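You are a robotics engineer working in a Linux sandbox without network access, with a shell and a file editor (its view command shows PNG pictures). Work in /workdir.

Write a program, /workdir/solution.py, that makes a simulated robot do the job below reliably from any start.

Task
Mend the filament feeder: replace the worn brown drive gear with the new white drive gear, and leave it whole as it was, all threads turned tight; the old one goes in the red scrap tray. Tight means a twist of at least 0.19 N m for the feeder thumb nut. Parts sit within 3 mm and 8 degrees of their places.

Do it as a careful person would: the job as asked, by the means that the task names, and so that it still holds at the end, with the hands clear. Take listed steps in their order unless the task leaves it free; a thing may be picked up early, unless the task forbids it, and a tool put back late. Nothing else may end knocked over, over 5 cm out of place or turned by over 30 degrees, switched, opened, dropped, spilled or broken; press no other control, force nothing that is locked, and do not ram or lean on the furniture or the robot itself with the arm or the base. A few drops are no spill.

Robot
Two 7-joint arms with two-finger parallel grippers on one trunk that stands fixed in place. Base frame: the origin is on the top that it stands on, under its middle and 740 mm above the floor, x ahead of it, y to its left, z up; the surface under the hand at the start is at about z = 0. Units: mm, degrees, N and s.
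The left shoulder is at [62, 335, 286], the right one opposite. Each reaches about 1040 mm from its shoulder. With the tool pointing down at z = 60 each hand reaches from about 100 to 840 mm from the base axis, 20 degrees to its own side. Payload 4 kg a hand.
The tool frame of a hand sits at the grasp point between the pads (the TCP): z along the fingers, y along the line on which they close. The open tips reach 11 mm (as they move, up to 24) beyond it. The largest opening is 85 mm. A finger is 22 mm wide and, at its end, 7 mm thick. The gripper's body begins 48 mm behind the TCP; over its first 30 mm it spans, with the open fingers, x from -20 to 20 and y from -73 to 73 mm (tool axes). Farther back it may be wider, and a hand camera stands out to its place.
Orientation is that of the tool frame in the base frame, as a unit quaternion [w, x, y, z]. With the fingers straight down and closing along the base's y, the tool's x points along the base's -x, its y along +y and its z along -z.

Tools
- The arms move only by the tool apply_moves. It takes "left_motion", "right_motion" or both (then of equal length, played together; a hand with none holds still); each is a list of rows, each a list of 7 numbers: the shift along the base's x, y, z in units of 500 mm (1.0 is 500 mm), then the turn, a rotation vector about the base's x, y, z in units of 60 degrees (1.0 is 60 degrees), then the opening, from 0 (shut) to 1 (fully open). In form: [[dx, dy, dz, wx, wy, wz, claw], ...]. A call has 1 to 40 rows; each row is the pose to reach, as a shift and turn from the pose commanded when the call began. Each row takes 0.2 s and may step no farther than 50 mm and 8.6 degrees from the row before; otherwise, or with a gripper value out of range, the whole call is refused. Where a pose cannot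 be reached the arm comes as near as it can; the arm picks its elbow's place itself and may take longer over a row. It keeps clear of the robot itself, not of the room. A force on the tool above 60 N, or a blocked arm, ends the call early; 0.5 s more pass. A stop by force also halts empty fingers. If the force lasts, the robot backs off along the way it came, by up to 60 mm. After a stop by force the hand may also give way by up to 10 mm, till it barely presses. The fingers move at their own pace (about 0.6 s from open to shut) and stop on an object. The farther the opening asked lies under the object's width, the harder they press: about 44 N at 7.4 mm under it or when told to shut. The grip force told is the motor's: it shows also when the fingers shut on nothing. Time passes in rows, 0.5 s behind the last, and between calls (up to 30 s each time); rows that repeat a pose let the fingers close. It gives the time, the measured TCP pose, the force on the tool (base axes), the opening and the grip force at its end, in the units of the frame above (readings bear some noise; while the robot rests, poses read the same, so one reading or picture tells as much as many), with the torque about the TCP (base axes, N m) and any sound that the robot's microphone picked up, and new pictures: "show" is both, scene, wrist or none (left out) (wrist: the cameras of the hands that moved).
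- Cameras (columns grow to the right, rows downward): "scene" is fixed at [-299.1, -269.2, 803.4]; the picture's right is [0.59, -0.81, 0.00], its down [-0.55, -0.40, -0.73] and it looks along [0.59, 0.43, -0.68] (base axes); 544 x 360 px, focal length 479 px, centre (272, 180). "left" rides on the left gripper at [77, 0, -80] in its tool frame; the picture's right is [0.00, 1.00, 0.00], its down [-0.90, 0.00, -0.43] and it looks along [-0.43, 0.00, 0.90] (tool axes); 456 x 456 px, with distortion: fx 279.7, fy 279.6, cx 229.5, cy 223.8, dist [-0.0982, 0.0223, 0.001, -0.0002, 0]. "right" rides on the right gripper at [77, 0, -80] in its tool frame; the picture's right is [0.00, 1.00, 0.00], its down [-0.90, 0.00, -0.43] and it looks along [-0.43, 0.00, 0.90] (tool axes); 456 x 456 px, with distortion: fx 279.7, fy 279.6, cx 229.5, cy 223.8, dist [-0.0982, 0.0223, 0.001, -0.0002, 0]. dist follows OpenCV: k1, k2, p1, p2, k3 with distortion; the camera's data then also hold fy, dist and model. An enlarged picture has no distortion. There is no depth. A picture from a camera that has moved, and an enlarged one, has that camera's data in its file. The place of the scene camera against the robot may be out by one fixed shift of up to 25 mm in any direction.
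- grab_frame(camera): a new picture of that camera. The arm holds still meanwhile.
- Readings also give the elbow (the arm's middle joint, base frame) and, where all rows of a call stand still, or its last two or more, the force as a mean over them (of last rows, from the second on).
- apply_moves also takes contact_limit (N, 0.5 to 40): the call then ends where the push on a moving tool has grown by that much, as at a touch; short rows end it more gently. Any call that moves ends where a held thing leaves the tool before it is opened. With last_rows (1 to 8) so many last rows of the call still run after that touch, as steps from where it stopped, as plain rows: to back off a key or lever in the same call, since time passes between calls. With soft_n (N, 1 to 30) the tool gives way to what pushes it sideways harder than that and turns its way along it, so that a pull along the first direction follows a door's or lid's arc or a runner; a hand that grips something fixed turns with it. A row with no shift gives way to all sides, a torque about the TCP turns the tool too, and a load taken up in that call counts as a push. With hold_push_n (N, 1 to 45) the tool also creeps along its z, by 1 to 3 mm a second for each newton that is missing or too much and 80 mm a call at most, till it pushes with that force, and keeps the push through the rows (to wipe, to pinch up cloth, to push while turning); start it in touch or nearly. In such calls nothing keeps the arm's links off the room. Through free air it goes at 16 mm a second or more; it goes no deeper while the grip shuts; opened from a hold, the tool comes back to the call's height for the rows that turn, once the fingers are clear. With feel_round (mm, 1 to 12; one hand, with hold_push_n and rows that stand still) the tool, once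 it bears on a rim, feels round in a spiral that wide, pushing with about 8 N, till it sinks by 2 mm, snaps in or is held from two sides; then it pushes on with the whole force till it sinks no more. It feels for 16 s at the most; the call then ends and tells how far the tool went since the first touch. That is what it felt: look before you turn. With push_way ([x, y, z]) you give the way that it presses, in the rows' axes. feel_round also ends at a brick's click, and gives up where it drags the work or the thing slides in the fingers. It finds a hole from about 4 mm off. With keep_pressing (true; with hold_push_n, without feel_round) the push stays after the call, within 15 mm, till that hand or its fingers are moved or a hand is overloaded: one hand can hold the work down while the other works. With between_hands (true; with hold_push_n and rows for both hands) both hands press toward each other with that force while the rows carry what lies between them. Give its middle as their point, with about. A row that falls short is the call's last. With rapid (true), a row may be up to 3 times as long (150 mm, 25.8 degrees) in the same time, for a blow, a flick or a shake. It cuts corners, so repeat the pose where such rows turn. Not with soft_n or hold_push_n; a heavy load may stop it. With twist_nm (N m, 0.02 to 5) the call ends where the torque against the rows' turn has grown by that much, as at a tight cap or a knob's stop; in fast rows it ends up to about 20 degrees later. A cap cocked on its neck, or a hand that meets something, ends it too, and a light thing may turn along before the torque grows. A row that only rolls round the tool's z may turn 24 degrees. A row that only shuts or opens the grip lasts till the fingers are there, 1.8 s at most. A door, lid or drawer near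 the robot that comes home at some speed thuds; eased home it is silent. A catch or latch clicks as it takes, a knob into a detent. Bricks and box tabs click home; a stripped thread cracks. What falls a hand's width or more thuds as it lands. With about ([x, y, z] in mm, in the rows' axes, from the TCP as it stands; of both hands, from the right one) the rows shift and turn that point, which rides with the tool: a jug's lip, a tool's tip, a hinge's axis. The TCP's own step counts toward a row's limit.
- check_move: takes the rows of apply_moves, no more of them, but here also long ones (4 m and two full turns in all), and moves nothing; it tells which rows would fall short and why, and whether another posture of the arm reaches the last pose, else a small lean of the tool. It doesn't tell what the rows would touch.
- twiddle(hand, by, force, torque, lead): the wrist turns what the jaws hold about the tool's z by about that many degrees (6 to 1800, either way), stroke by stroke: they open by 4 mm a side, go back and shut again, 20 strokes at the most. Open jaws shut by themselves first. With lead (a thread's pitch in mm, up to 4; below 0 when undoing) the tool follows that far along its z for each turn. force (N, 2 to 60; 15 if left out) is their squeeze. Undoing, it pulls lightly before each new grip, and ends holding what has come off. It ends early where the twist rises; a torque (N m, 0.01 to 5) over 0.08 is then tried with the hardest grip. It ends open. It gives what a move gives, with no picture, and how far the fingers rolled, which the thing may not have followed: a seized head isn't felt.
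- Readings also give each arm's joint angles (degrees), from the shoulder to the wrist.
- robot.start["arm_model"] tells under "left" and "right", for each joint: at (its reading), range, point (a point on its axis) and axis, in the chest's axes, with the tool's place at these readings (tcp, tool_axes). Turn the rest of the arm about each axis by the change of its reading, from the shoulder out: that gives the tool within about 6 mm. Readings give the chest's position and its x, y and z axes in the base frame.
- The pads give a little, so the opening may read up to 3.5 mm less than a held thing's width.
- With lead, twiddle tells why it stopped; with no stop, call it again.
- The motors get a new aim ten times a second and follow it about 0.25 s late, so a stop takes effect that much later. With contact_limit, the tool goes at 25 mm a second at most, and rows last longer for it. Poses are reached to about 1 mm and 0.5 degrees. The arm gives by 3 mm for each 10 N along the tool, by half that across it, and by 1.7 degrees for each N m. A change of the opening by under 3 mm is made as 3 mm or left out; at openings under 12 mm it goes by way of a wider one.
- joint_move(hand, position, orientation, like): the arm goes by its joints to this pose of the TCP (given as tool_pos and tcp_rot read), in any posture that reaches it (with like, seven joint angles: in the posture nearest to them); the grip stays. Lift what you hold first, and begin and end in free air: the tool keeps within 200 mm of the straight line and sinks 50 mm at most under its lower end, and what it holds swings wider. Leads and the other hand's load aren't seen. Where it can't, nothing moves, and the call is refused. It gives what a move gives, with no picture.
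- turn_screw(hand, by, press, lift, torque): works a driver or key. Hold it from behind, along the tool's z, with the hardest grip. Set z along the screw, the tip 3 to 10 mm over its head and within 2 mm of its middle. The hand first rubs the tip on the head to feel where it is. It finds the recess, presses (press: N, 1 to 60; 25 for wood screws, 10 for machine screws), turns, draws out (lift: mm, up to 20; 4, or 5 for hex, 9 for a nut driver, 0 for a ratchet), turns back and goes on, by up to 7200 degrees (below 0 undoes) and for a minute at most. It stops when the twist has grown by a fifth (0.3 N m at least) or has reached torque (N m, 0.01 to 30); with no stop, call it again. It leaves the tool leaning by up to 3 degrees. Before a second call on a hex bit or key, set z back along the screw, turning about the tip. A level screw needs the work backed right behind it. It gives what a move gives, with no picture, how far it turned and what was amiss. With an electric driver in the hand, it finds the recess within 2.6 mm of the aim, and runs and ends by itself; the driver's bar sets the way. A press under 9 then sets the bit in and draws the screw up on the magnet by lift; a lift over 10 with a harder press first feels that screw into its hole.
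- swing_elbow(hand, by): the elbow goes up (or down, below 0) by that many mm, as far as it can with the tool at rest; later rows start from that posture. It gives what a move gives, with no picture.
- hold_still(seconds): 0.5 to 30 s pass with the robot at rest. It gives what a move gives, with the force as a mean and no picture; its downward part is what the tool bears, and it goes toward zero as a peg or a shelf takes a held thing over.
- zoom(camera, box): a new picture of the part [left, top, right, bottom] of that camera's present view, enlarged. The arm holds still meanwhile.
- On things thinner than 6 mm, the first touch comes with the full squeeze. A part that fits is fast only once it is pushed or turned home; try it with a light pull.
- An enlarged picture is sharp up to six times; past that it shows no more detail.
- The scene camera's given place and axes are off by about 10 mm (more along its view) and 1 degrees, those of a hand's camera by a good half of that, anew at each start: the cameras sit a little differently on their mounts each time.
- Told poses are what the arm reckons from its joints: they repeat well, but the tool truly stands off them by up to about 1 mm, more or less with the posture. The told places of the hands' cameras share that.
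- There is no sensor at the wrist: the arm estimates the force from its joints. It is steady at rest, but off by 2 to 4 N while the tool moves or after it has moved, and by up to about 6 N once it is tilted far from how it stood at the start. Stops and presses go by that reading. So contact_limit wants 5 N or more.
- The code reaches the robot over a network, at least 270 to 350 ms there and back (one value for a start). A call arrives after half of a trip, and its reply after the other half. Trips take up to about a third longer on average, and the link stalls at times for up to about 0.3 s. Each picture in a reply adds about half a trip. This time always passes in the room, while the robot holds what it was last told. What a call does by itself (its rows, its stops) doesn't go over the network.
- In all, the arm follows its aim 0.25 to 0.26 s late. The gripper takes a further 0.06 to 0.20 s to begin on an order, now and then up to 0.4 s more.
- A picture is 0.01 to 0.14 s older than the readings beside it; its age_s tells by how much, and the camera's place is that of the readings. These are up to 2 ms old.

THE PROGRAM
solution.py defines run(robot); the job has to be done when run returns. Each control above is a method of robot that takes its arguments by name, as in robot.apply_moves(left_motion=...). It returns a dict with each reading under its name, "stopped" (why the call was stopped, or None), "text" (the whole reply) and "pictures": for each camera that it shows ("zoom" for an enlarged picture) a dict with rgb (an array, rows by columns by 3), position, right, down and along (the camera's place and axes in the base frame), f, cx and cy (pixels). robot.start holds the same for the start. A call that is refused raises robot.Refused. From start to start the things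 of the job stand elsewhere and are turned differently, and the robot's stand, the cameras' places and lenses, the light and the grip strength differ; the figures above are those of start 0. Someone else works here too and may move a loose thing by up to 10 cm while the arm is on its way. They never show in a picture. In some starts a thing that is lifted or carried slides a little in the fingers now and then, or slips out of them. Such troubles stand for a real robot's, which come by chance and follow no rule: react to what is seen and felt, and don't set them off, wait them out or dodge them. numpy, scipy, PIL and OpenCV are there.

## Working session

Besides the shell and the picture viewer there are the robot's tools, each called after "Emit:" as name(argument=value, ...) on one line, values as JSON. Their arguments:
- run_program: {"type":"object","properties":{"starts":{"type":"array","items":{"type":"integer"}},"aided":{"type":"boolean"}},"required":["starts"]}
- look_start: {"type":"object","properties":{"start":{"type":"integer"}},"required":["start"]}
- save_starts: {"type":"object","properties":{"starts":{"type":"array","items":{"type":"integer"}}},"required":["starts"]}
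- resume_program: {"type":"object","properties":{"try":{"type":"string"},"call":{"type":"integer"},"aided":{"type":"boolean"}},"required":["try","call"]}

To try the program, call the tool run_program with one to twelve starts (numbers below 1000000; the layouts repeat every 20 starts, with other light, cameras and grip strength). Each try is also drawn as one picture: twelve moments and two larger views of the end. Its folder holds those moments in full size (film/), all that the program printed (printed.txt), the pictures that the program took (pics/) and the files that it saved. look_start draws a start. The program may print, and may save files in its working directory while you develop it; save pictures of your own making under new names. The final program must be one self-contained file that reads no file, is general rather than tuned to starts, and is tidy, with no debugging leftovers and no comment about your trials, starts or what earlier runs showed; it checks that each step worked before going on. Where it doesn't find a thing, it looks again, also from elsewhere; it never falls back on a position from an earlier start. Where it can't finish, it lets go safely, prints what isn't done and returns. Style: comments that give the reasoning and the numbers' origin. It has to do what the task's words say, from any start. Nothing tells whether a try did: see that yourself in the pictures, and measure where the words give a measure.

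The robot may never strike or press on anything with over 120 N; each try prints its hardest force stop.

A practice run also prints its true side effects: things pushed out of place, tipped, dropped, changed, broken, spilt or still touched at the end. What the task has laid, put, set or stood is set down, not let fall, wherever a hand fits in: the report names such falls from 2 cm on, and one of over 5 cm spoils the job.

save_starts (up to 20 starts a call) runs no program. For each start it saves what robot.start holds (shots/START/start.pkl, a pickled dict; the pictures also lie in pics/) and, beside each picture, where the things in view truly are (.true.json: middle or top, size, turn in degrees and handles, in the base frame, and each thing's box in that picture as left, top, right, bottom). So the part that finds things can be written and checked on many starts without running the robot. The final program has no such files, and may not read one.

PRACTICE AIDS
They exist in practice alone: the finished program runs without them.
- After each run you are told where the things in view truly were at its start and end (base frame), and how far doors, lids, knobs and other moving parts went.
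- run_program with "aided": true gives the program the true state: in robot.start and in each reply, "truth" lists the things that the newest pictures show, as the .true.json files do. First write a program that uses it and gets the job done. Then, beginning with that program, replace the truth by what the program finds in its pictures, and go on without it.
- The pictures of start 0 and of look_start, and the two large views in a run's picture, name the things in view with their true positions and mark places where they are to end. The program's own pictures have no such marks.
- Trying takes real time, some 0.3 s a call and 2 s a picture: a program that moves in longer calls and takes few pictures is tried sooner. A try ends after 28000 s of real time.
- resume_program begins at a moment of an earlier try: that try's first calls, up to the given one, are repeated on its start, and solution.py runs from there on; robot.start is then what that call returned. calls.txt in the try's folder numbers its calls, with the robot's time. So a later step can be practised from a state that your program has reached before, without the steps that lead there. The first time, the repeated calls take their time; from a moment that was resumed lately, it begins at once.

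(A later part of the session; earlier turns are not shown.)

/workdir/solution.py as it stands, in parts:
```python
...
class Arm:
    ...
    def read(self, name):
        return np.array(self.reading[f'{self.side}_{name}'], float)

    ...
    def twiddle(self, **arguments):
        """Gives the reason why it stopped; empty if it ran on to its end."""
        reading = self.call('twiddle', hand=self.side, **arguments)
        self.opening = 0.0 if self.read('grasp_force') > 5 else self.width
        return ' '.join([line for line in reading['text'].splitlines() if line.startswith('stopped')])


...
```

Emit:
run_program(starts=[500,501,502,503,504,505,506,507,508,509,510,511], aided=false)

```text
start 500: the program ran to its end; ended at 1624 s after 576 calls; force stops 0; side effects: none; picture: runs/045_start500/film.png
truly, at the start (base frame, mm): new white drive gear middle [273.0, 76.0, 16.0], turned 160.0 degrees; orange gear cover middle [185.0, 200.0, 80.0], turned -90.0 degrees; feeder thumb nut middle [185.0, 272.0, 86.0], turned -90.0 degrees; feeder thumb nut middle [185.0, 128.0, 86.0], turned -90.0 degrees; yellow feed wheel middle [185.0, 220.0, 94.0], turned -90.0 degrees; worn brown drive gear middle [185.0, 180.0, 50.0], turned -90.0 degrees; red scrap tray inside top [300.0, -200.0, 4.0], turned -90.0 degrees; leaflet middle [496.0, 242.0, 133.0], turned -100.0 degrees; gear peg middle [180.0, 0.0, 9.0], turned -90.0 degrees; red scrap tray middle [300.0, -200.0, 14.0], turned -90.0 degrees
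truly, at the end (base frame, mm): new white drive gear middle [185.0, 179.0, 50.0], turned 160.0 degrees; orange gear cover middle [185.0, 200.0, 80.0], turned -90.0 degrees; feeder thumb nut middle [185.0, 272.0, 86.0], turned -119.0 degrees; feeder thumb nut middle [185.0, 128.0, 86.0], turned 68.0 degrees; yellow feed wheel middle [185.0, 220.0, 94.0], turned -90.0 degrees; worn brown drive gear middle [300.0, -200.0, 20.0], turned -92.0 degrees; red scrap tray inside top [300.0, -200.0, 4.0], turned -90.0 degrees; red scrap tray middle [300.0, -200.0, 14.0], turned -90.0 degrees; gear peg middle [180.0, 0.0, 9.0], turned -90.0 degrees
The feeder is mended and the old gear is in the scrap tray.

start 501: the program ran to its end; ended at 1703 s after 589 calls; force stops 0; side effects: none; picture: runs/045_start501/film.png
truly, at the start (base frame, mm): steel pinion middle [185.0, 220.0, 46.0], turned -72.0 degrees; new white drive gear middle [304.0, 44.0, 16.0], turned -86.0 degrees; orange gear cover middle [185.0, 200.0, 80.0], turned -90.0 degrees; feeder thumb nut middle [185.0, 272.0, 86.0], turned -90.0 degrees; feeder thumb nut middle [185.0, 128.0, 86.0], turned -90.0 degrees; yellow feed wheel middle [185.0, 220.0, 94.0], turned -90.0 degrees; worn brown drive gear middle [185.0, 180.0, 50.0], turned -90.0 degrees; red scrap tray inside top [300.0, -200.0, 4.0], turned -90.0 degrees; leaflet middle [504.0, 150.0, 133.0], turned -97.0 degrees; gear peg middle [180.0, 0.0, 9.0], turned -90.0 degrees; red scrap tray middle [300.0, -200.0, 14.0], turned -90.0 degrees
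truly, at the end (base frame, mm): new white drive gear middle [185.0, 180.0, 50.0], turned -82.0 degrees; orange gear cover middle [185.0, 200.0, 80.0], turned -90.0 degrees; feeder thumb nut middle [185.0, 272.0, 86.0], turned 65.0 degrees; feeder thumb nut middle [185.0, 128.0, 86.0], turned 64.0 degrees; yellow feed wheel middle [185.0, 220.0, 94.0], turned -92.0 degrees; worn brown drive gear middle [300.0, -199.0, 20.0], turned -93.0 degrees; red scrap tray inside top [300.0, -200.0, 4.0], turned -90.0 degrees; red scrap tray middle [300.0, -200.0, 14.0], turned -90.0 degrees; gear peg middle [180.0, 0.0, 9.0], turned -90.0 degrees
The feeder is mended and the old gear is in the scrap tray.

start 502: the program ran to its end; ended at 1921 s after 625 calls; force stops 0; side effects: none; picture: runs/045_start502/film.png
truly, at the start (base frame, mm): new white drive gear middle [378.0, 126.0, 16.0], turned -60.0 degrees; orange gear cover middle [235.0, 200.0, 80.0], turned -90.0 degrees; feeder thumb nut middle [235.0, 272.0, 86.0], turned -90.0 degrees; feeder thumb nut middle [235.0, 128.0, 86.0], turned -90.0 degrees; yellow feed wheel middle [235.0, 220.0, 94.0], turned -90.0 degrees; worn brown drive gear middle [235.0, 180.0, 50.0], turned -90.0 degrees; red scrap tray inside top [350.0, -200.0, 4.0], turned -90.0 degrees; leaflet middle [599.0, 253.0, 133.0], turned -97.0 degrees; gear peg middle [344.0, 88.0, 9.0], turned -94.0 degrees; red scrap tray middle [350.0, -200.0, 14.0], turned -90.0 degrees
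truly, at the end (base frame, mm): new white drive gear middle [235.0, 180.0, 50.0], turned -56.0 degrees; orange gear cover middle [235.0, 200.0, 80.0], turned -90.0 degrees; feeder thumb nut middle [235.0, 272.0, 86.0], turned -119.0 degrees; feeder thumb nut middle [235.0, 128.0, 86.0], turned 59.0 degrees; yellow feed wheel middle [235.0, 220.0, 94.0], turned -90.0 degrees; worn brown drive gear middle [350.0, -200.0, 20.0], turned -90.0 degrees; red scrap tray inside top [350.0, -200.0, 4.0], turned -90.0 degrees; red scrap tray middle [350.0, -200.0, 14.0], turned -90.0 degrees; gear peg middle [344.0, 88.0, 9.0], turned -94.0 degrees
The feeder is mended and the old gear is in the scrap tray.

start 503: the program ran to its end; ended at 1704 s after 594 calls; force stops 0; side effects: none; picture: runs/045_start503/film.png
truly, at the start (base frame, mm): new white drive gear middle [359.0, 104.0, 16.0], turned 159.0 degrees; orange gear cover middle [235.0, 150.0, 80.0], turned -90.0 degrees; feeder thumb nut middle [235.0, 222.0, 86.0], turned -90.0 degrees; feeder thumb nut middle [235.0, 78.0, 86.0], turned -90.0 degrees; yellow feed wheel middle [235.0, 170.0, 94.0], turned -90.0 degrees; worn brown drive gear middle [235.0, 130.0, 50.0], turned -90.0 degrees; red scrap tray inside top [350.0, -250.0, 4.0], turned -90.0 degrees; leaflet middle [619.0, 287.0, 133.0], turned -101.0 degrees; gear peg middle [230.0, -50.0, 9.0], turned -90.0 degrees; red scrap tray middle [350.0, -250.0, 14.0], turned -90.0 degrees
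truly, at the end (base frame, mm): new white drive gear middle [235.0, 130.0, 50.0], turned 158.0 degrees; orange gear cover middle [235.0, 150.0, 80.0], turned -90.0 degrees; feeder thumb nut middle [235.0, 222.0, 86.0], turned -118.0 degrees; feeder thumb nut middle [235.0, 78.0, 86.0], turned 60.0 degrees; yellow feed wheel middle [235.0, 170.0, 94.0], turned -89.0 degrees; worn brown drive gear middle [350.0, -250.0, 20.0], turned -91.0 degrees; red scrap tray inside top [350.0, -250.0, 4.0], turned -90.0 degrees; red scrap tray middle [350.0, -250.0, 14.0], turned -90.0 degrees; gear peg middle [230.0, -50.0, 9.0], turned -90.0 degrees
The feeder is mended and the old gear is in the scrap tray.

start 504: the program ran to its end; ended at 1637 s after 603 calls; force stops 0; side effects: none; picture: runs/045_start504/film.png
truly, at the start (base frame, mm): steel pinion middle [235.0, 70.0, 46.0], turned -72.0 degrees; new white drive gear middle [100.0, -126.0, 16.0], turned -144.0 degrees; orange gear cover middle [235.0, 50.0, 80.0], turned -90.0 degrees; feeder thumb nut middle [235.0, 122.0, 86.0], turned -90.0 degrees; feeder thumb nut middle [235.0, -22.0, 86.0], turned -90.0 degrees; yellow feed wheel middle [235.0, 70.0, 94.0], turned -90.0 degrees; worn brown drive gear middle [235.0, 30.0, 50.0], turned -90.0 degrees; red scrap tray inside top [350.0, -350.0, 4.0], turned -90.0 degrees; leaflet middle [630.0, -62.0, 133.0], turned -93.0 degrees; gear peg middle [230.0, -150.0, 9.0], turned -90.0 degrees; red scrap tray middle [350.0, -350.0, 14.0], turned -90.0 degrees
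truly, at the end (base frame, mm): steel pinion middle [235.0, 70.0, 46.0], turned -71.0 degrees; new white drive gear middle [235.0, 30.0, 50.0], turned -140.0 degrees; orange gear cover middle [235.0, 50.0, 80.0], turned -90.0 degrees; feeder thumb nut middle [235.0, 122.0, 86.0], turned -116.0 degrees; feeder thumb nut middle [235.0, -22.0, 86.0], turned 58.0 degrees; yellow feed wheel middle [235.0, 70.0, 94.0], turned -91.0 degrees; worn brown drive gear middle [350.0, -351.0, 20.0], turned -91.0 degrees; red scrap tray inside top [350.0, -350.0, 4.0], turned -90.0 degrees; red scrap tray middle [350.0, -350.0, 14.0], turned -90.0 degrees; gear peg middle [230.0, -150.0, 9.0], turned -90.0 degrees
The feeder is mended and the old gear is in the scrap tray.

start 505: the program ran to its end; ended at 1761 s after 618 calls; force stops 0; side effects: none; picture: runs/045_start505/film.png
truly, at the start (base frame, mm): steel pinion middle [135.0, 70.0, 46.0], turned -72.0 degrees; new white drive gear middle [213.0, -134.0, 16.0], turned -152.0 degrees; orange gear cover middle [135.0, 50.0, 80.0], turned -90.0 degrees; feeder thumb nut middle [135.0, 122.0, 86.0], turned -90.0 degrees; feeder thumb nut middle [135.0, -22.0, 86.0], turned -90.0 degrees; yellow feed wheel middle [135.0, 70.0, 94.0], turned -90.0 degrees; worn brown drive gear middle [135.0, 30.0, 50.0], turned -90.0 degrees; red scrap tray inside top [250.0, -350.0, 4.0], turned -90.0 degrees; leaflet middle [492.0, -65.0, 133.0], turned -80.0 degrees; red scrap tray middle [250.0, -350.0, 14.0], turned -90.0 degrees
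truly, at the end (base frame, mm): steel pinion middle [135.0, 70.0, 46.0], turned -72.0 degrees; new white drive gear middle [135.0, 29.0, 50.0], turned -152.0 degrees; orange gear cover middle [135.0, 50.0, 80.0], turned -90.0 degrees; feeder thumb nut middle [135.0, 122.0, 86.0], turned 60.0 degrees; feeder thumb nut middle [135.0, -22.0, 86.0], turned 65.0 degrees; yellow feed wheel middle [135.0, 70.0, 94.0], turned -89.0 degrees; worn brown drive gear middle [250.0, -350.0, 20.0], turned -150.0 degrees; red scrap tray inside top [250.0, -350.0, 4.0], turned -90.0 degrees; red scrap tray middle [250.0, -350.0, 14.0], turned -90.0 degrees; gear peg middle [130.0, -150.0, 9.0], turned -90.0 degrees
The feeder is mended and the old gear is in the scrap tray.

start 506: the program ran to its end; ended at 1753 s after 622 calls; force stops 0; side effects: none; picture: runs/045_start506/film.png
truly, at the start (base frame, mm): new white drive gear middle [151.0, 2.0, 16.0], turned -85.0 degrees; orange gear cover middle [235.0, 150.0, 80.0], turned -90.0 degrees; feeder thumb nut middle [235.0, 222.0, 86.0], turned -90.0 degrees; feeder thumb nut middle [235.0, 78.0, 86.0], turned -90.0 degrees; yellow feed wheel middle [235.0, 170.0, 94.0], turned -90.0 degrees; worn brown drive gear middle [235.0, 130.0, 50.0], turned -90.0 degrees; red scrap tray inside top [350.0, -250.0, 4.0], turned -90.0 degrees; leaflet middle [544.0, 133.0, 133.0], turned -74.0 degrees; gear peg middle [230.0, -50.0, 9.0], turned -90.0 degrees; red scrap tray middle [350.0, -250.0, 14.0], turned -90.0 degrees
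truly, at the end (base frame, mm): new white drive gear middle [235.0, 130.0, 50.0], turned -79.0 degrees; orange gear cover middle [235.0, 150.0, 80.0], turned -90.0 degrees; feeder thumb nut middle [235.0, 222.0, 86.0], turned -120.0 degrees; feeder thumb nut middle [235.0, 78.0, 86.0], turned 60.0 degrees; yellow feed wheel middle [235.0, 170.0, 94.0], turned -91.0 degrees; worn brown drive gear middle [350.0, -251.0, 20.0], turned -91.0 degrees; red scrap tray inside top [350.0, -250.0, 4.0], turned -90.0 degrees; red scrap tray middle [350.0, -250.0, 14.0], turned -90.0 degrees; gear peg middle [230.0, -50.0, 9.0], turned -90.0 degrees
The feeder is mended and the old gear is in the scrap tray.

start 507: the program ran to its end; ended at 1733 s after 622 calls; force stops 0; side effects: none; picture: runs/045_start507/film.png
truly, at the start (base frame, mm): new white drive gear middle [347.0, -195.0, 16.0], turned 22.0 degrees; orange gear cover middle [235.0, 50.0, 80.0], turned -90.0 degrees; feeder thumb nut middle [235.0, 122.0, 86.0], turned -90.0 degrees; feeder thumb nut middle [235.0, -22.0, 86.0], turned -90.0 degrees; yellow feed wheel middle [235.0, 70.0, 94.0], turned -90.0 degrees; worn brown drive gear middle [235.0, 30.0, 50.0], turned -90.0 degrees; red scrap tray inside top [350.0, -350.0, 4.0], turned -90.0 degrees; leaflet middle [554.0, 103.0, 133.0], turned -109.0 degrees; gear peg middle [230.0, -150.0, 9.0], turned -90.0 degrees; red scrap tray middle [350.0, -350.0, 14.0], turned -90.0 degrees
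truly, at the end (base frame, mm): new white drive gear middle [235.0, 29.0, 50.0], turned 21.0 degrees; orange gear cover middle [235.0, 50.0, 80.0], turned -90.0 degrees; feeder thumb nut middle [235.0, 122.0, 86.0], turned 67.0 degrees; feeder thumb nut middle [235.0, -22.0, 86.0], turned 66.0 degrees; yellow feed wheel middle [235.0, 70.0, 94.0], turned -90.0 degrees; worn brown drive gear middle [351.0, -350.0, 20.0], turned -90.0 degrees; red scrap tray inside top [350.0, -350.0, 4.0], turned -90.0 degrees; red scrap tray middle [350.0, -350.0, 14.0], turned -90.0 degrees; gear peg middle [230.0, -150.0, 9.0], turned -90.0 degrees
The feeder is mended and the old gear is in the scrap tray.

start 508: the program ran to its end; ended at 1838 s after 644 calls; force stops 0; side effects: none; picture: runs/045_start508/film.png
truly, at the start (base frame, mm): new white drive gear middle [135.0, -169.0, 16.0], turned -161.0 degrees; orange gear cover middle [235.0, 100.0, 80.0], turned -90.0 degrees; feeder thumb nut middle [235.0, 172.0, 86.0], turned -90.0 degrees; feeder thumb nut middle [235.0, 28.0, 86.0], turned -90.0 degrees; yellow feed wheel middle [235.0, 120.0, 94.0], turned -90.0 degrees; worn brown drive gear middle [235.0, 80.0, 50.0], turned -90.0 degrees; red scrap tray inside top [350.0, -300.0, 4.0], turned -90.0 degrees; leaflet middle [528.0, 18.0, 133.0], turned -104.0 degrees; red scrap tray middle [350.0, -300.0, 14.0], turned -90.0 degrees; gear peg middle [230.0, -100.0, 9.0], turned -90.0 degrees
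truly, at the end (base frame, mm): new white drive gear middle [235.0, 80.0, 50.0], turned -162.0 degrees; orange gear cover middle [235.0, 99.0, 80.0], turned -90.0 degrees; feeder thumb nut middle [235.0, 172.0, 86.0], turned -127.0 degrees; feeder thumb nut middle [235.0, 28.0, 86.0], turned -17.0 degrees; yellow feed wheel middle [235.0, 120.0, 94.0], turned -92.0 degrees; worn brown drive gear middle [350.0, -300.0, 20.0], turned -91.0 degrees; red scrap tray inside top [350.0, -300.0, 4.0], turned -90.0 degrees; red scrap tray middle [350.0, -300.0, 14.0], turned -90.0 degrees; gear peg middle [230.0, -100.0, 9.0], turned -90.0 degrees
The feeder is mended and the old gear is in the scrap tray.

start 509: the program ran to its end; ended at 1720 s after 598 calls; force stops 0; side effects: none; picture: runs/045_start509/film.png
truly, at the start (base frame, mm): new white drive gear middle [369.0, 38.0, 16.0], turned -13.0 degrees; orange gear cover middle [235.0, 200.0, 80.0], turned -90.0 degrees; feeder thumb nut middle [235.0, 272.0, 86.0], turned -90.0 degrees; feeder thumb nut middle [235.0, 128.0, 86.0], turned -90.0 degrees; yellow feed wheel middle [235.0, 220.0, 94.0], turned -90.0 degrees; worn brown drive gear middle [235.0, 180.0, 50.0], turned -90.0 degrees; red scrap tray inside top [350.0, -200.0, 4.0], turned -90.0 degrees; gear peg middle [230.0, 0.0, 9.0], turned -90.0 degrees; red scrap tray middle [350.0, -200.0, 14.0], turned -90.0 degrees; leaflet middle [528.0, 311.0, 133.0], turned -90.0 degrees
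truly, at the end (base frame, mm): new white drive gear middle [235.0, 180.0, 50.0], turned -9.0 degrees; orange gear cover middle [235.0, 200.0, 80.0], turned -90.0 degrees; feeder thumb nut middle [235.0, 272.0, 86.0], turned -120.0 degrees; feeder thumb nut middle [235.0, 128.0, 86.0], turned -135.0 degrees; yellow feed wheel middle [235.0, 220.0, 94.0], turned -92.0 degrees; worn brown drive gear middle [350.0, -200.0, 20.0], turned -91.0 degrees; red scrap tray inside top [350.0, -200.0, 4.0], turned -90.0 degrees; red scrap tray middle [350.0, -200.0, 14.0], turned -90.0 degrees; gear peg middle [230.0, 0.0, 9.0], turned -90.0 degrees; leaflet middle [528.0, 311.0, 133.0], turned -90.0 degrees
The feeder is mended and the old gear is in the scrap tray.

start 510: the program ran to its end; ended at 1829 s after 612 calls; force stops 0; side effects: none; picture: runs/045_start510/film.png
truly, at the start (base frame, mm): new white drive gear middle [105.0, 29.0, 16.0], turned 107.0 degrees; orange gear cover middle [235.0, 150.0, 80.0], turned -90.0 degrees; feeder thumb nut middle [235.0, 222.0, 86.0], turned -90.0 degrees; feeder thumb nut middle [235.0, 78.0, 86.0], turned -90.0 degrees; yellow feed wheel middle [235.0, 170.0, 94.0], turned -90.0 degrees; worn brown drive gear middle [235.0, 130.0, 50.0], turned -90.0 degrees; red scrap tray inside top [350.0, -250.0, 4.0], turned -90.0 degrees; leaflet middle [602.0, 94.0, 133.0], turned -95.0 degrees; gear peg middle [230.0, -50.0, 9.0], turned -90.0 degrees; red scrap tray middle [350.0, -250.0, 14.0], turned -90.0 degrees
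truly, at the end (base frame, mm): new white drive gear middle [235.0, 130.0, 50.0], turned -129.0 degrees; orange gear cover middle [235.0, 150.0, 80.0], turned -90.0 degrees; feeder thumb nut middle [235.0, 222.0, 86.0], turned -123.0 degrees; feeder thumb nut middle [235.0, 78.0, 86.0], turned 64.0 degrees; yellow feed wheel middle [235.0, 170.0, 94.0], turned -91.0 degrees; worn brown drive gear middle [351.0, -250.0, 20.0], turned -90.0 degrees; red scrap tray inside top [350.0, -250.0, 4.0], turned -90.0 degrees; red scrap tray middle [350.0, -250.0, 14.0], turned -90.0 degrees; gear peg middle [230.0, -50.0, 9.0], turned -90.0 degrees
The feeder is mended and the old gear is in the scrap tray.

start 511: the program ran to its end; ended at 1746 s after 610 calls; force stops 0; side effects: none; picture: runs/045_start511/film.png
truly, at the start (base frame, mm): new white drive gear middle [223.0, 36.0, 16.0], turned 82.0 degrees; orange gear cover middle [235.0, 150.0, 80.0], turned -90.0 degrees; feeder thumb nut middle [235.0, 222.0, 86.0], turned -90.0 degrees; feeder thumb nut middle [235.0, 78.0, 86.0], turned -90.0 degrees; yellow feed wheel middle [235.0, 170.0, 94.0], turned -90.0 degrees; worn brown drive gear middle [235.0, 130.0, 50.0], turned -90.0 degrees; red scrap tray inside top [350.0, -250.0, 4.0], turned -90.0 degrees; leaflet middle [593.0, 65.0, 133.0], turned -77.0 degrees; gear peg middle [230.0, -50.0, 9.0], turned -90.0 degrees; red scrap tray middle [350.0, -250.0, 14.0], turned -90.0 degrees
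truly, at the end (base frame, mm): new white drive gear middle [235.0, 130.0, 50.0], turned 80.0 degrees; orange gear cover middle [235.0, 150.0, 80.0], turned -91.0 degrees; feeder thumb nut middle [235.0, 222.0, 86.0], turned -119.0 degrees; feeder thumb nut middle [235.0, 78.0, 86.0], turned 64.0 degrees; yellow feed wheel middle [235.0, 170.0, 94.0], turned -91.0 degrees; worn brown drive gear middle [351.0, -250.0, 20.0], turned -87.0 degrees; red scrap tray inside top [350.0, -250.0, 4.0], turned -90.0 degrees; red scrap tray middle [350.0, -250.0, 14.0], turned -90.0 degrees; gear peg middle [230.0, -50.0, 9.0], turned -90.0 degrees
The feeder is mended and the old gear is in the scrap tray.
```

```bash
cd /workdir; ls runs/045_start508; for s in 500 501 502 503 504 505 506 507 508 509 510 511; do echo "$s: $(cat runs/045_start$s/printed.txt | tr '\n' '|') twiddles=$(grep -c twiddle runs/045_start$s/calls.txt)"; done; grep -n twiddle runs/045_start508/calls.txt | cut -c1-260
```

```text
calls.txt
film
film.png
pics
printed.txt
solution.py
500: The feeder is mended and the old gear is in the scrap tray.| twiddles=22
501: The feeder is mended and the old gear is in the scrap tray.| twiddles=23
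502: The feeder is mended and the old gear is in the scrap tray.| twiddles=31
503: The feeder is mended and the old gear is in the scrap tray.| twiddles=22
504: The feeder is mended and the old gear is in the scrap tray.| twiddles=23
505: The feeder is mended and the old gear is in the scrap tray.| twiddles=25
506: The feeder is mended and the old gear is in the scrap tray.| twiddles=28
507: The feeder is mended and the old gear is in the scrap tray.| twiddles=25
508: The feeder is mended and the old gear is in the scrap tray.| twiddles=25
509: The feeder is mended and the old gear is in the scrap tray.| twiddles=22
510: The feeder is mended and the old gear is in the scrap tray.| twiddles=26
511: The feeder is mended and the old gear is in the scrap tray.| twiddles=25
102:102 217.8 s twiddle
107:107 291.0 s twiddle
112:112 362.6 s twiddle
139:139 467.2 s twiddle
144:144 540.2 s twiddle
149:149 611.1 s twiddle
432:432 1044.8 s twiddle
437:437 1108.9 s twiddle
442:442 1175.9 s twiddle
449:449 1192.5 s twiddle
455:455 1211.8 s twiddle
489:489 1319.8 s twiddle
494:494 1397.4 s twiddle
501:501 1444.0 s twiddle
506:506 1474.2 s twiddle
512:512 1505.0 s twiddle
530:530 1539.9 s twiddle
535:535 1561.6 s twiddle
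540:540 1579.6 s twiddle
556:556 1611.9 s twiddle
561:561 1626.4 s twiddle
566:566 1650.3 s twiddle
571:571 1719.0 s twiddle
576:576 1736.8 s twiddle
581:581 1751.2 s twiddle
```

View /workdir/runs/045_start508/film.png

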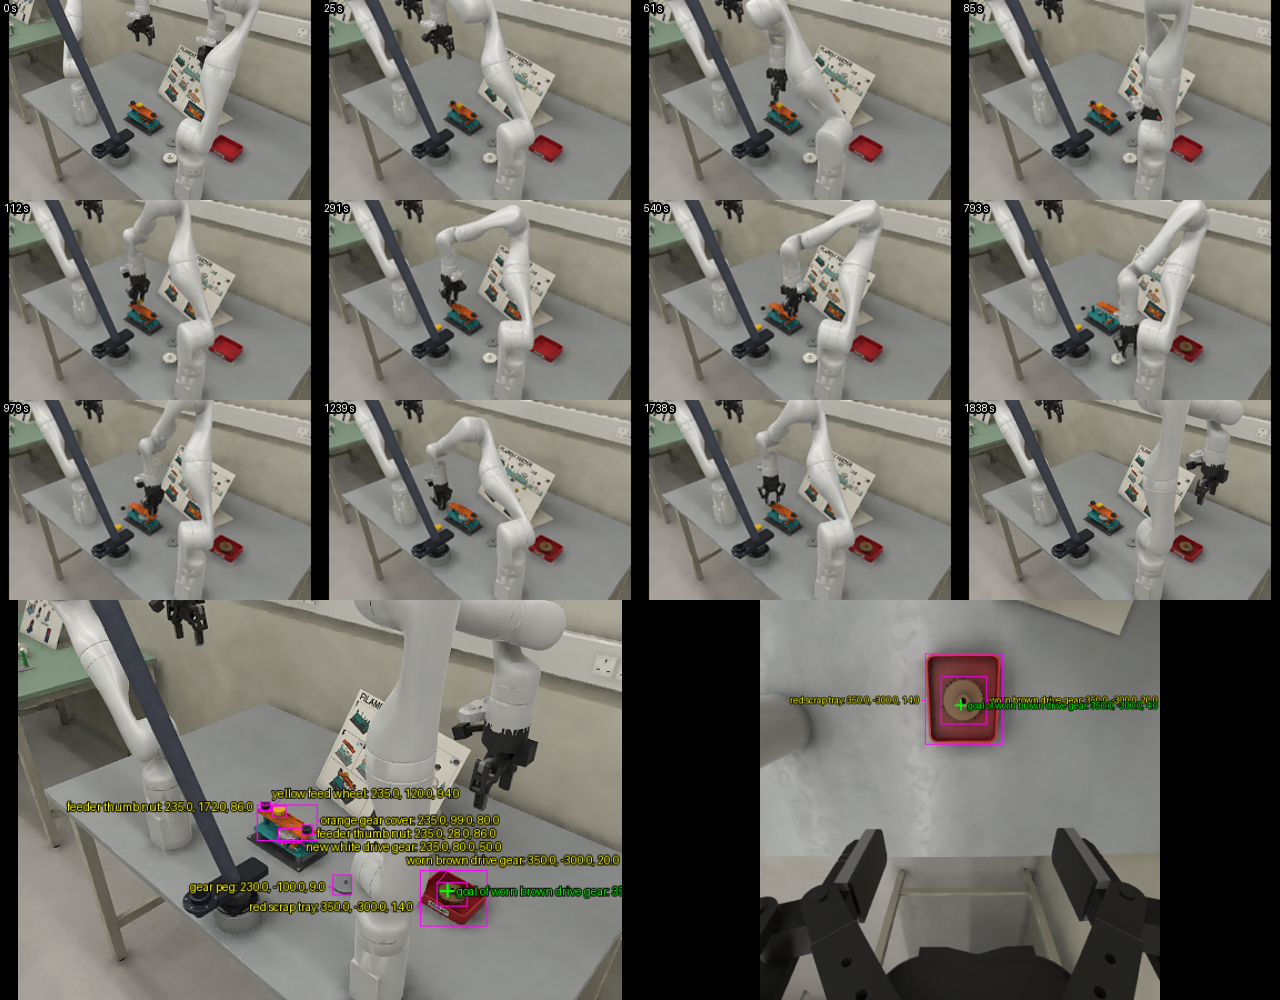

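```bash
cd /workdir; cat dev/resume.py; cat dev/nuts.py; sed -n 520,600p runs/045_start508/calls.txt; tail -3 runs/045_start508/calls.txt; grep -n "def twiddle" -A22 src/f_arm.py; grep -n "def finger_reach" -A10 src/*.py; grep -n "def posture" -A8 src/*.py
```

```text
import sys, pickle, zlib, base64, subprocess
run, k = sys.argv[1], int(sys.argv[2])
b = pickle.load(open(f'/workdir/runs/{run}/states.pkl', 'rb'))[k]
st = pickle.loads(b); st['cam'][0]['rgb'] = st['cam'][0]['rgb'] * 0
m = pickle.load(open('/workdir/shots/0/start.pkl', 'rb'))['arm_model']
open('/tmp/extra.py', 'w').write('_RESUME = %r\n_FOOT = %r\n' % (base64.b64encode(zlib.compress(pickle.dumps(st))), {s: list(m[s]['point'][0]) for s in m if s in ('left', 'right')}) + (open(sys.argv[3]).read() if len(sys.argv) > 3 else ''))
subprocess.run(['/workdir/dev/build.sh', 'dbg', '/tmp/extra.py']); print('resume at call', st['n'])
import re,glob,sys,numpy as np
for f in sorted(glob.glob(sys.argv[1]+'/log.txt')):
    out=[]; end=None
    for l in open(f):
        if 'put_on' in l:
            end='gear' if 'nut by the gear' in l else 'wheel' if 'nut by the wheel' in l else None
            if end: out.append('| '+end[0].upper()); n=0
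        if not end: continue
        if 'twiddle {' in l: out.append(('T' if "0.45" in l.split('}')[0] else 's')+('!' if 'rose' in l else '-')); n=1
        m=re.search(r'accept True thumb nut by the %s .*?mid \[(.*?)\].*TRUE (.*)'%end,l)
        if m and n:
            p=np.array(eval(m[1])); T=eval(m[2]); n=0
            if T: out[-1]+='%d'%(min(T,key=lambda t:np.linalg.norm(np.array(t[0])-p))[1]%180)
    g=re.findall(r'measure_hold True thumb.* F (\d+)',open(f).read())
    print(f[5:-8].ljust(14),'F',g[-1] if g else '',' '.join(out))
520 1517.3 s apply_moves
521 1518.7 s hold_still
522 1519.0 s zoom
523 1519.8 s check_move
524 1521.6 s apply_moves
525 1523.0 s hold_still
526 1523.3 s zoom
527 1524.1 s check_move
528 1525.7 s apply_moves
529 1528.2 s apply_moves
530 1539.9 s twiddle
531 1541.4 s apply_moves
532 1542.8 s hold_still
533 1543.1 s zoom
534 1544.5 s apply_moves
535 1561.6 s twiddle
536 1563.0 s apply_moves
537 1564.5 s hold_still
538 1564.9 s zoom
539 1566.3 s apply_moves
540 1579.6 s twiddle
541 1581.1 s apply_moves
542 1582.5 s hold_still
543 1583.0 s zoom
544 1584.5 s apply_moves
545 1584.9 s check_move
546 1588.6 s apply_moves
547 1589.9 s hold_still
548 1590.4 s zoom
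549 1591.1 s check_move
550 1592.8 s apply_moves
551 1594.2 s hold_still
552 1594.6 s zoom
553 1595.4 s check_move
554 1597.0 s apply_moves
555 1599.4 s apply_moves
556 1611.9 s twiddle
557 1613.4 s apply_moves
558 1614.8 s hold_still
559 1615.3 s zoom
560 1616.8 s apply_moves
561 1626.4 s twiddle
562 1628.0 s apply_moves
563 1629.4 s hold_still
564 1629.8 s zoom
565 1631.2 s apply_moves
566 1650.3 s twiddle
567 1651.8 s apply_moves
568 1653.2 s hold_still
569 1653.6 s zoom
570 1655.0 s apply_moves
571 1719.0 s twiddle
572 1720.5 s apply_moves
573 1721.9 s hold_still
574 1722.2 s zoom
575 1723.7 s apply_moves
576 1736.8 s twiddle
577 1738.2 s apply_moves
578 1739.7 s hold_still
579 1740.1 s zoom
580 1741.6 s apply_moves
581 1751.2 s twiddle
582 1752.7 s apply_moves
583 1754.0 s hold_still
584 1754.4 s zoom
585 1755.9 s apply_moves
586 1756.4 s check_move
587 1757.4 s apply_moves
588 1761.5 s apply_moves
589 1762.9 s hold_still
590 1763.3 s zoom
591 1764.0 s check_move
592 1765.9 s apply_moves
593 1767.2 s hold_still
594 1767.6 s zoom
595 1768.4 s check_move
596 1770.0 s apply_moves
597 1772.3 s apply_moves
598 1774.5 s apply_moves
599 1775.8 s hold_still
600 1776.2 s zoom
642 1835.5 s hold_still
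643 1835.9 s zoom
644 1837.6 s apply_moves
209:    def twiddle(self, **arguments):
210-        """Gives the reason why it stopped; empty if it ran on to its end."""
211-        reading = self.call('twiddle', hand=self.side, **arguments)
212-        self.opening = 0.0 if self.read('grasp_force') > 5 else self.width
213-        return ' '.join([line for line in reading['text'].splitlines() if line.startswith('stopped')])
214-
215-
216-class Camera:
217-    """The camera on an arm's hand."""
218-
219-    def __init__(self, arm):
220-        self.arm, self.mount = arm, np.zeros(6)
221-        first = View(arm.reading['pictures'][arm.side], self.mount)
222-        self.data = first.picture
223-        self.offset, self.axes = (first.position - arm.position) @ arm.rotation, arm.rotation.T @ first.told_axes
224-        # Light and camera tint all pictures alike, and the table under the hand shows how.
225-        table = np.median(first.rgb[bare_table(first) > 0], axis=0)
226-        self.gains = TABLE_GREY * table.mean() / table
227-
228-    def develop(self, picture):
229-        """The view of a picture, with the colour cast taken out."""
230-        rgb = np.clip(np.rint(picture['rgb'] * self.gains), 0, 255).astype(np.uint8)
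231-        return View(dict(picture, rgb=rgb), self.mount)
src/f_arm.py:27:def finger_reach(opening):
src/f_arm.py-28-    """How far the tips stand beyond the TCP; measured by touching the table."""
src/f_arm.py-29-    return float(np.interp(opening, [32, 40, 60, WIDEST], [24, 23, 19.5, 11]))
src/f_arm.py-30-
src/f_arm.py-31-
src/f_arm.py-32-def hand_points(opening):
src/f_arm.py-33-    """Points on the hand's underside, in tool axes."""
src/f_arm.py-34-    half, tips = opening / 2, finger_reach(opening)
src/f_arm.py-35-
src/f_arm.py-36-    def slab(x_low, x_high, y_low, y_high, z):
src/f_arm.py-37-        xs = np.linspace(x_low, x_high, 2 + int((x_high - x_low) / 5))
src/f_arm.py:22:def posture(bearing, lean=0.0):
src/f_arm.py-23-    """The tool's axes, fingers down: the camera toward `bearing`, the wrist leaning that way by `lean`."""
src/f_arm.py-24-    return turn('z', bearing - 180) @ turn('y', -lean) @ np.diag([-1.0, 1.0, -1.0])
src/f_arm.py-25-
src/f_arm.py-26-
src/f_arm.py-27-def finger_reach(opening):
src/f_arm.py-28-    """How far the tips stand beyond the TCP; measured by touching the table."""
src/f_arm.py-29-    return float(np.interp(opening, [32, 40, 60, WIDEST], [24, 23, 19.5, 11]))
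src/f_arm.py-30-
```

```bash
cd /workdir; cat > dev/probe_tight.py <<'EOF'
import numpy as np
def run(robot):
    r = robot.start
    def nuts():
        t = robot.grab_frame(camera='right')['truth']
        return [x for x in t if 'nut' in str(x.get('name', x))]
    def go(p, claw):
        nonlocal r
        for _ in range(2):
            d = np.array(p) - np.array(r['right_tool_pos'])
            n = max(3, int(np.abs(d).max() / 8) + 1)
            r = robot.apply_moves(right_motion=[[*(d * min(1, (i + 1) / n) / 500).tolist(), 0, 0, 0, claw] for i in range(n + 2)])
    p0 = np.array(r['right_tool_pos']); print('start', p0, r['right_tcp_rot'], r['right_gripper_width'])
    claw = 44.5 / 85
    def probe(name):
        nonlocal r
        print(name, 'before', nuts())
        for torque in (0.19, 0.3, 0.45):
            r = robot.twiddle(hand='right', by=90, force=60, lead=1.0, torque=torque)
            print(name, torque, [l for l in r['text'].splitlines() if l.startswith('stopped') or 'roll' in l])
            go(r['right_tool_pos'], claw)
            print('   ', nuts())
    probe('wheel nut')
    go(p0 + [0, 0, 50], claw); go(p0 + [0, -144, 50], claw); go(p0 + [0, -144, 0], claw)
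    probe('gear nut')
    go(p0 + [0, -144, 80], claw)
EOF
cp dev/probe_tight.py solution.py; python3 -c "
import json,glob
print(open(glob.glob('/workdir/shots/0/pics/*scene*.true.json')[0]).read()[:600])"
```

```text
{"time_s": 0.0, "things": [{"name": "new white drive gear", "centre": [273.0, 76.0, 16.0], "size": [64.0, 63.0, 32.0], "yaw": 160.0, "tilt": 0, "foot_top_z": [0.0, 32.0], "box": [274, 226, 304, 250]}, {"name": "orange gear cover", "centre": [185.0, 200.0, 80.0], "size": [168.0, 40.0, 12.0], "yaw": -90.0, "tilt": 0, "foot_top_z": [74.0, 86.0], "box": [178, 197, 255, 244]}, {"name": "feeder thumb nut", "centre": [185.0, 272.0, 86.0], "size": [25.0, 25.0, 14.0], "yaw": -90.0, "tilt": 0, "foot_top_z": [79.0, 93.0], "box": [183, 194, 195, 206]}, {"name": "feeder thumb nut", "centre": [185.0, 128.0,
```

Emit:
resume_program(try="045_start508", call=585, aided=true)

```text
start 508: the program ran to its end; ended at 1911 s after 34 calls; force stops 0; side effects: none; picture: runs/046_start508/film.png
truly, at the start (base frame, mm): new white drive gear middle [135.0, -169.0, 16.0], turned -161.0 degrees; orange gear cover middle [235.0, 100.0, 80.0], turned -90.0 degrees; feeder thumb nut middle [235.0, 172.0, 86.0], turned -90.0 degrees; feeder thumb nut middle [235.0, 28.0, 86.0], turned -90.0 degrees; yellow feed wheel middle [235.0, 120.0, 94.0], turned -90.0 degrees; worn brown drive gear middle [235.0, 80.0, 50.0], turned -90.0 degrees; red scrap tray inside top [350.0, -300.0, 4.0], turned -90.0 degrees; leaflet middle [528.0, 18.0, 133.0], turned -104.0 degrees; red scrap tray middle [350.0, -300.0, 14.0], turned -90.0 degrees; gear peg middle [230.0, -100.0, 9.0], turned -90.0 degrees
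truly, at the end (base frame, mm): new white drive gear middle [235.0, 80.0, 50.0], turned -162.0 degrees; orange gear cover middle [235.0, 99.0, 80.0], turned -90.0 degrees; feeder thumb nut middle [235.0, 172.0, 86.0], turned -128.0 degrees; feeder thumb nut middle [235.0, 28.0, 86.0], turned -18.0 degrees; yellow feed wheel middle [120.0, 150.0, 10.0], turned -90.0 degrees; worn brown drive gear middle [350.0, -300.0, 20.0], turned -91.0 degrees; red scrap tray inside top [350.0, -300.0, 4.0], turned -90.0 degrees; gear peg middle [230.0, -100.0, 9.0], turned -90.0 degrees; leaflet middle [528.0, 18.0, 133.0], turned -104.0 degrees; red scrap tray middle [350.0, -300.0, 14.0], turned -90.0 degrees
]
    [{'name': 'feeder thumb nut', 'centre': [235.0, 172.0, 86.0], 'size': [25.0, 25.0, 14.0], 'yaw': -127.0, 'tilt': 0, 'foot_top_z': [79.0, 93.0]}, {'name': 'feeder thumb nut', 'centre': [235.0, 28.0, 86.0], 'size': [25.0, 25.0, 14.0], 'yaw': -17.0, 'tilt': 0, 'foot_top_z': [79.0, 93.0]}]
wheel nut 0.3 ['fingers rolled: 0.0', 'stopped: the twist at the wrist rose to the torque asked for']
    [{'name': 'feeder thumb nut', 'centre': [235.0, 172.0, 86.0], 'size': [25.0, 25.0, 14.0], 'yaw': -127.0, 'tilt': 0, 'foot_top_z': [79.0, 93.0]}, {'name': 'feeder thumb nut', 'centre': [235.0, 28.0, 86.0], 'size': [25.0, 25.0, 14.0], 'yaw': -17.0, 'tilt': 0, 'foot_top_z': [79.0, 93.0]}]
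wheel nut 0.45 ['fingers rolled: 90.0']
    [{'name': 'feeder thumb nut', 'centre': [235.0, 172.0, 86.0], 'size': [25.0, 25.0, 14.0], 'yaw': -128.0, 'tilt': 0, 'foot_top_z': [79.0, 93.0]}, {'name': 'feeder thumb nut', 'centre': [235.0, 28.0, 86.0], 'size': [25.0, 25.0, 14.0], 'yaw': -17.0, 'tilt': 0, 'foot_top_z': [79.0, 93.0]}]
gear nut before [{'name': 'feeder thumb nut', 'centre': [235.0, 172.0, 86.0], 'size': [25.0, 25.0, 14.0], 'yaw': -128.0, 'tilt': 0, 'foot_top_z': [79.0, 93.0]}, {'name': 'feeder thumb nut', 'centre': [235.0, 28.0, 86.0], 'size': [25.0, 25.0, 14.0], 'yaw': -17.0, 'tilt': 0, 'foot_top_z': [79.0, 93.0]}]
gear nut 0.19 ['fingers rolled: 0.0', 'stopped: the twist at the wrist rose to the torque asked for']
    [{'name': 'feeder thumb nut', 'centre': [235.0, 172.0, 86.0], 'size': [25.0, 25.0, 14.0], 'yaw': -128.0, 'tilt': 0, 'foot_top_z': [79.0, 93.0]}, {'name': 'feeder thumb nut', 'centre': [235.0, 28.0, 86.0], 'size': [25.0, 25.0, 14.0], 'yaw': -17.0, 'tilt': 0, 'foot_top_z': [79.0, 93.0]}]
gear nut 0.3 ['fingers rolled: 36.0', 'stopped: the twist at the wrist rose to the torque asked for']
    [{'name': 'feeder thumb nut', 'centre': [235.0, 172.0, 86.0], 'size': [25.0, 25.0, 14.0], 'yaw': -128.0, 'tilt': 0, 'foot_top_z': [79.0, 93.0]}, {'name': 'feeder thumb nut', 'centre': [235.0, 28.0, 86.0], 'size': [25.0, 25.0, 14.0], 'yaw': -17.0, 'tilt': 0, 'foot_top_z': [79.0, 93.0]}]
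gear nut 0.45 ['fingers rolled: 51.0', 'stopped: the twist at the wrist rose to the torque asked for']
    [{'name': 'feeder thumb nut', 'centre': [235.0, 172.0, 86.0], 'size': [25.0, 25.0, 14.0], 'yaw': -128.0, 'tilt': 0, 'foot_top_z': [79.0, 93.0]}, {'name': 'feeder thumb nut', 'centre': [235.0, 28.0, 86.0], 'size': [25.0, 25.0, 14.0], 'yaw': -18.0, 'tilt': 0, 'foot_top_z': [79.0, 93.0]}]
```

```bash
cd /workdir; cp dev/solution_final_v3.py solution.py; cmp solution.py runs/045_start508/solution.py && echo restored
```

```text
restored
```

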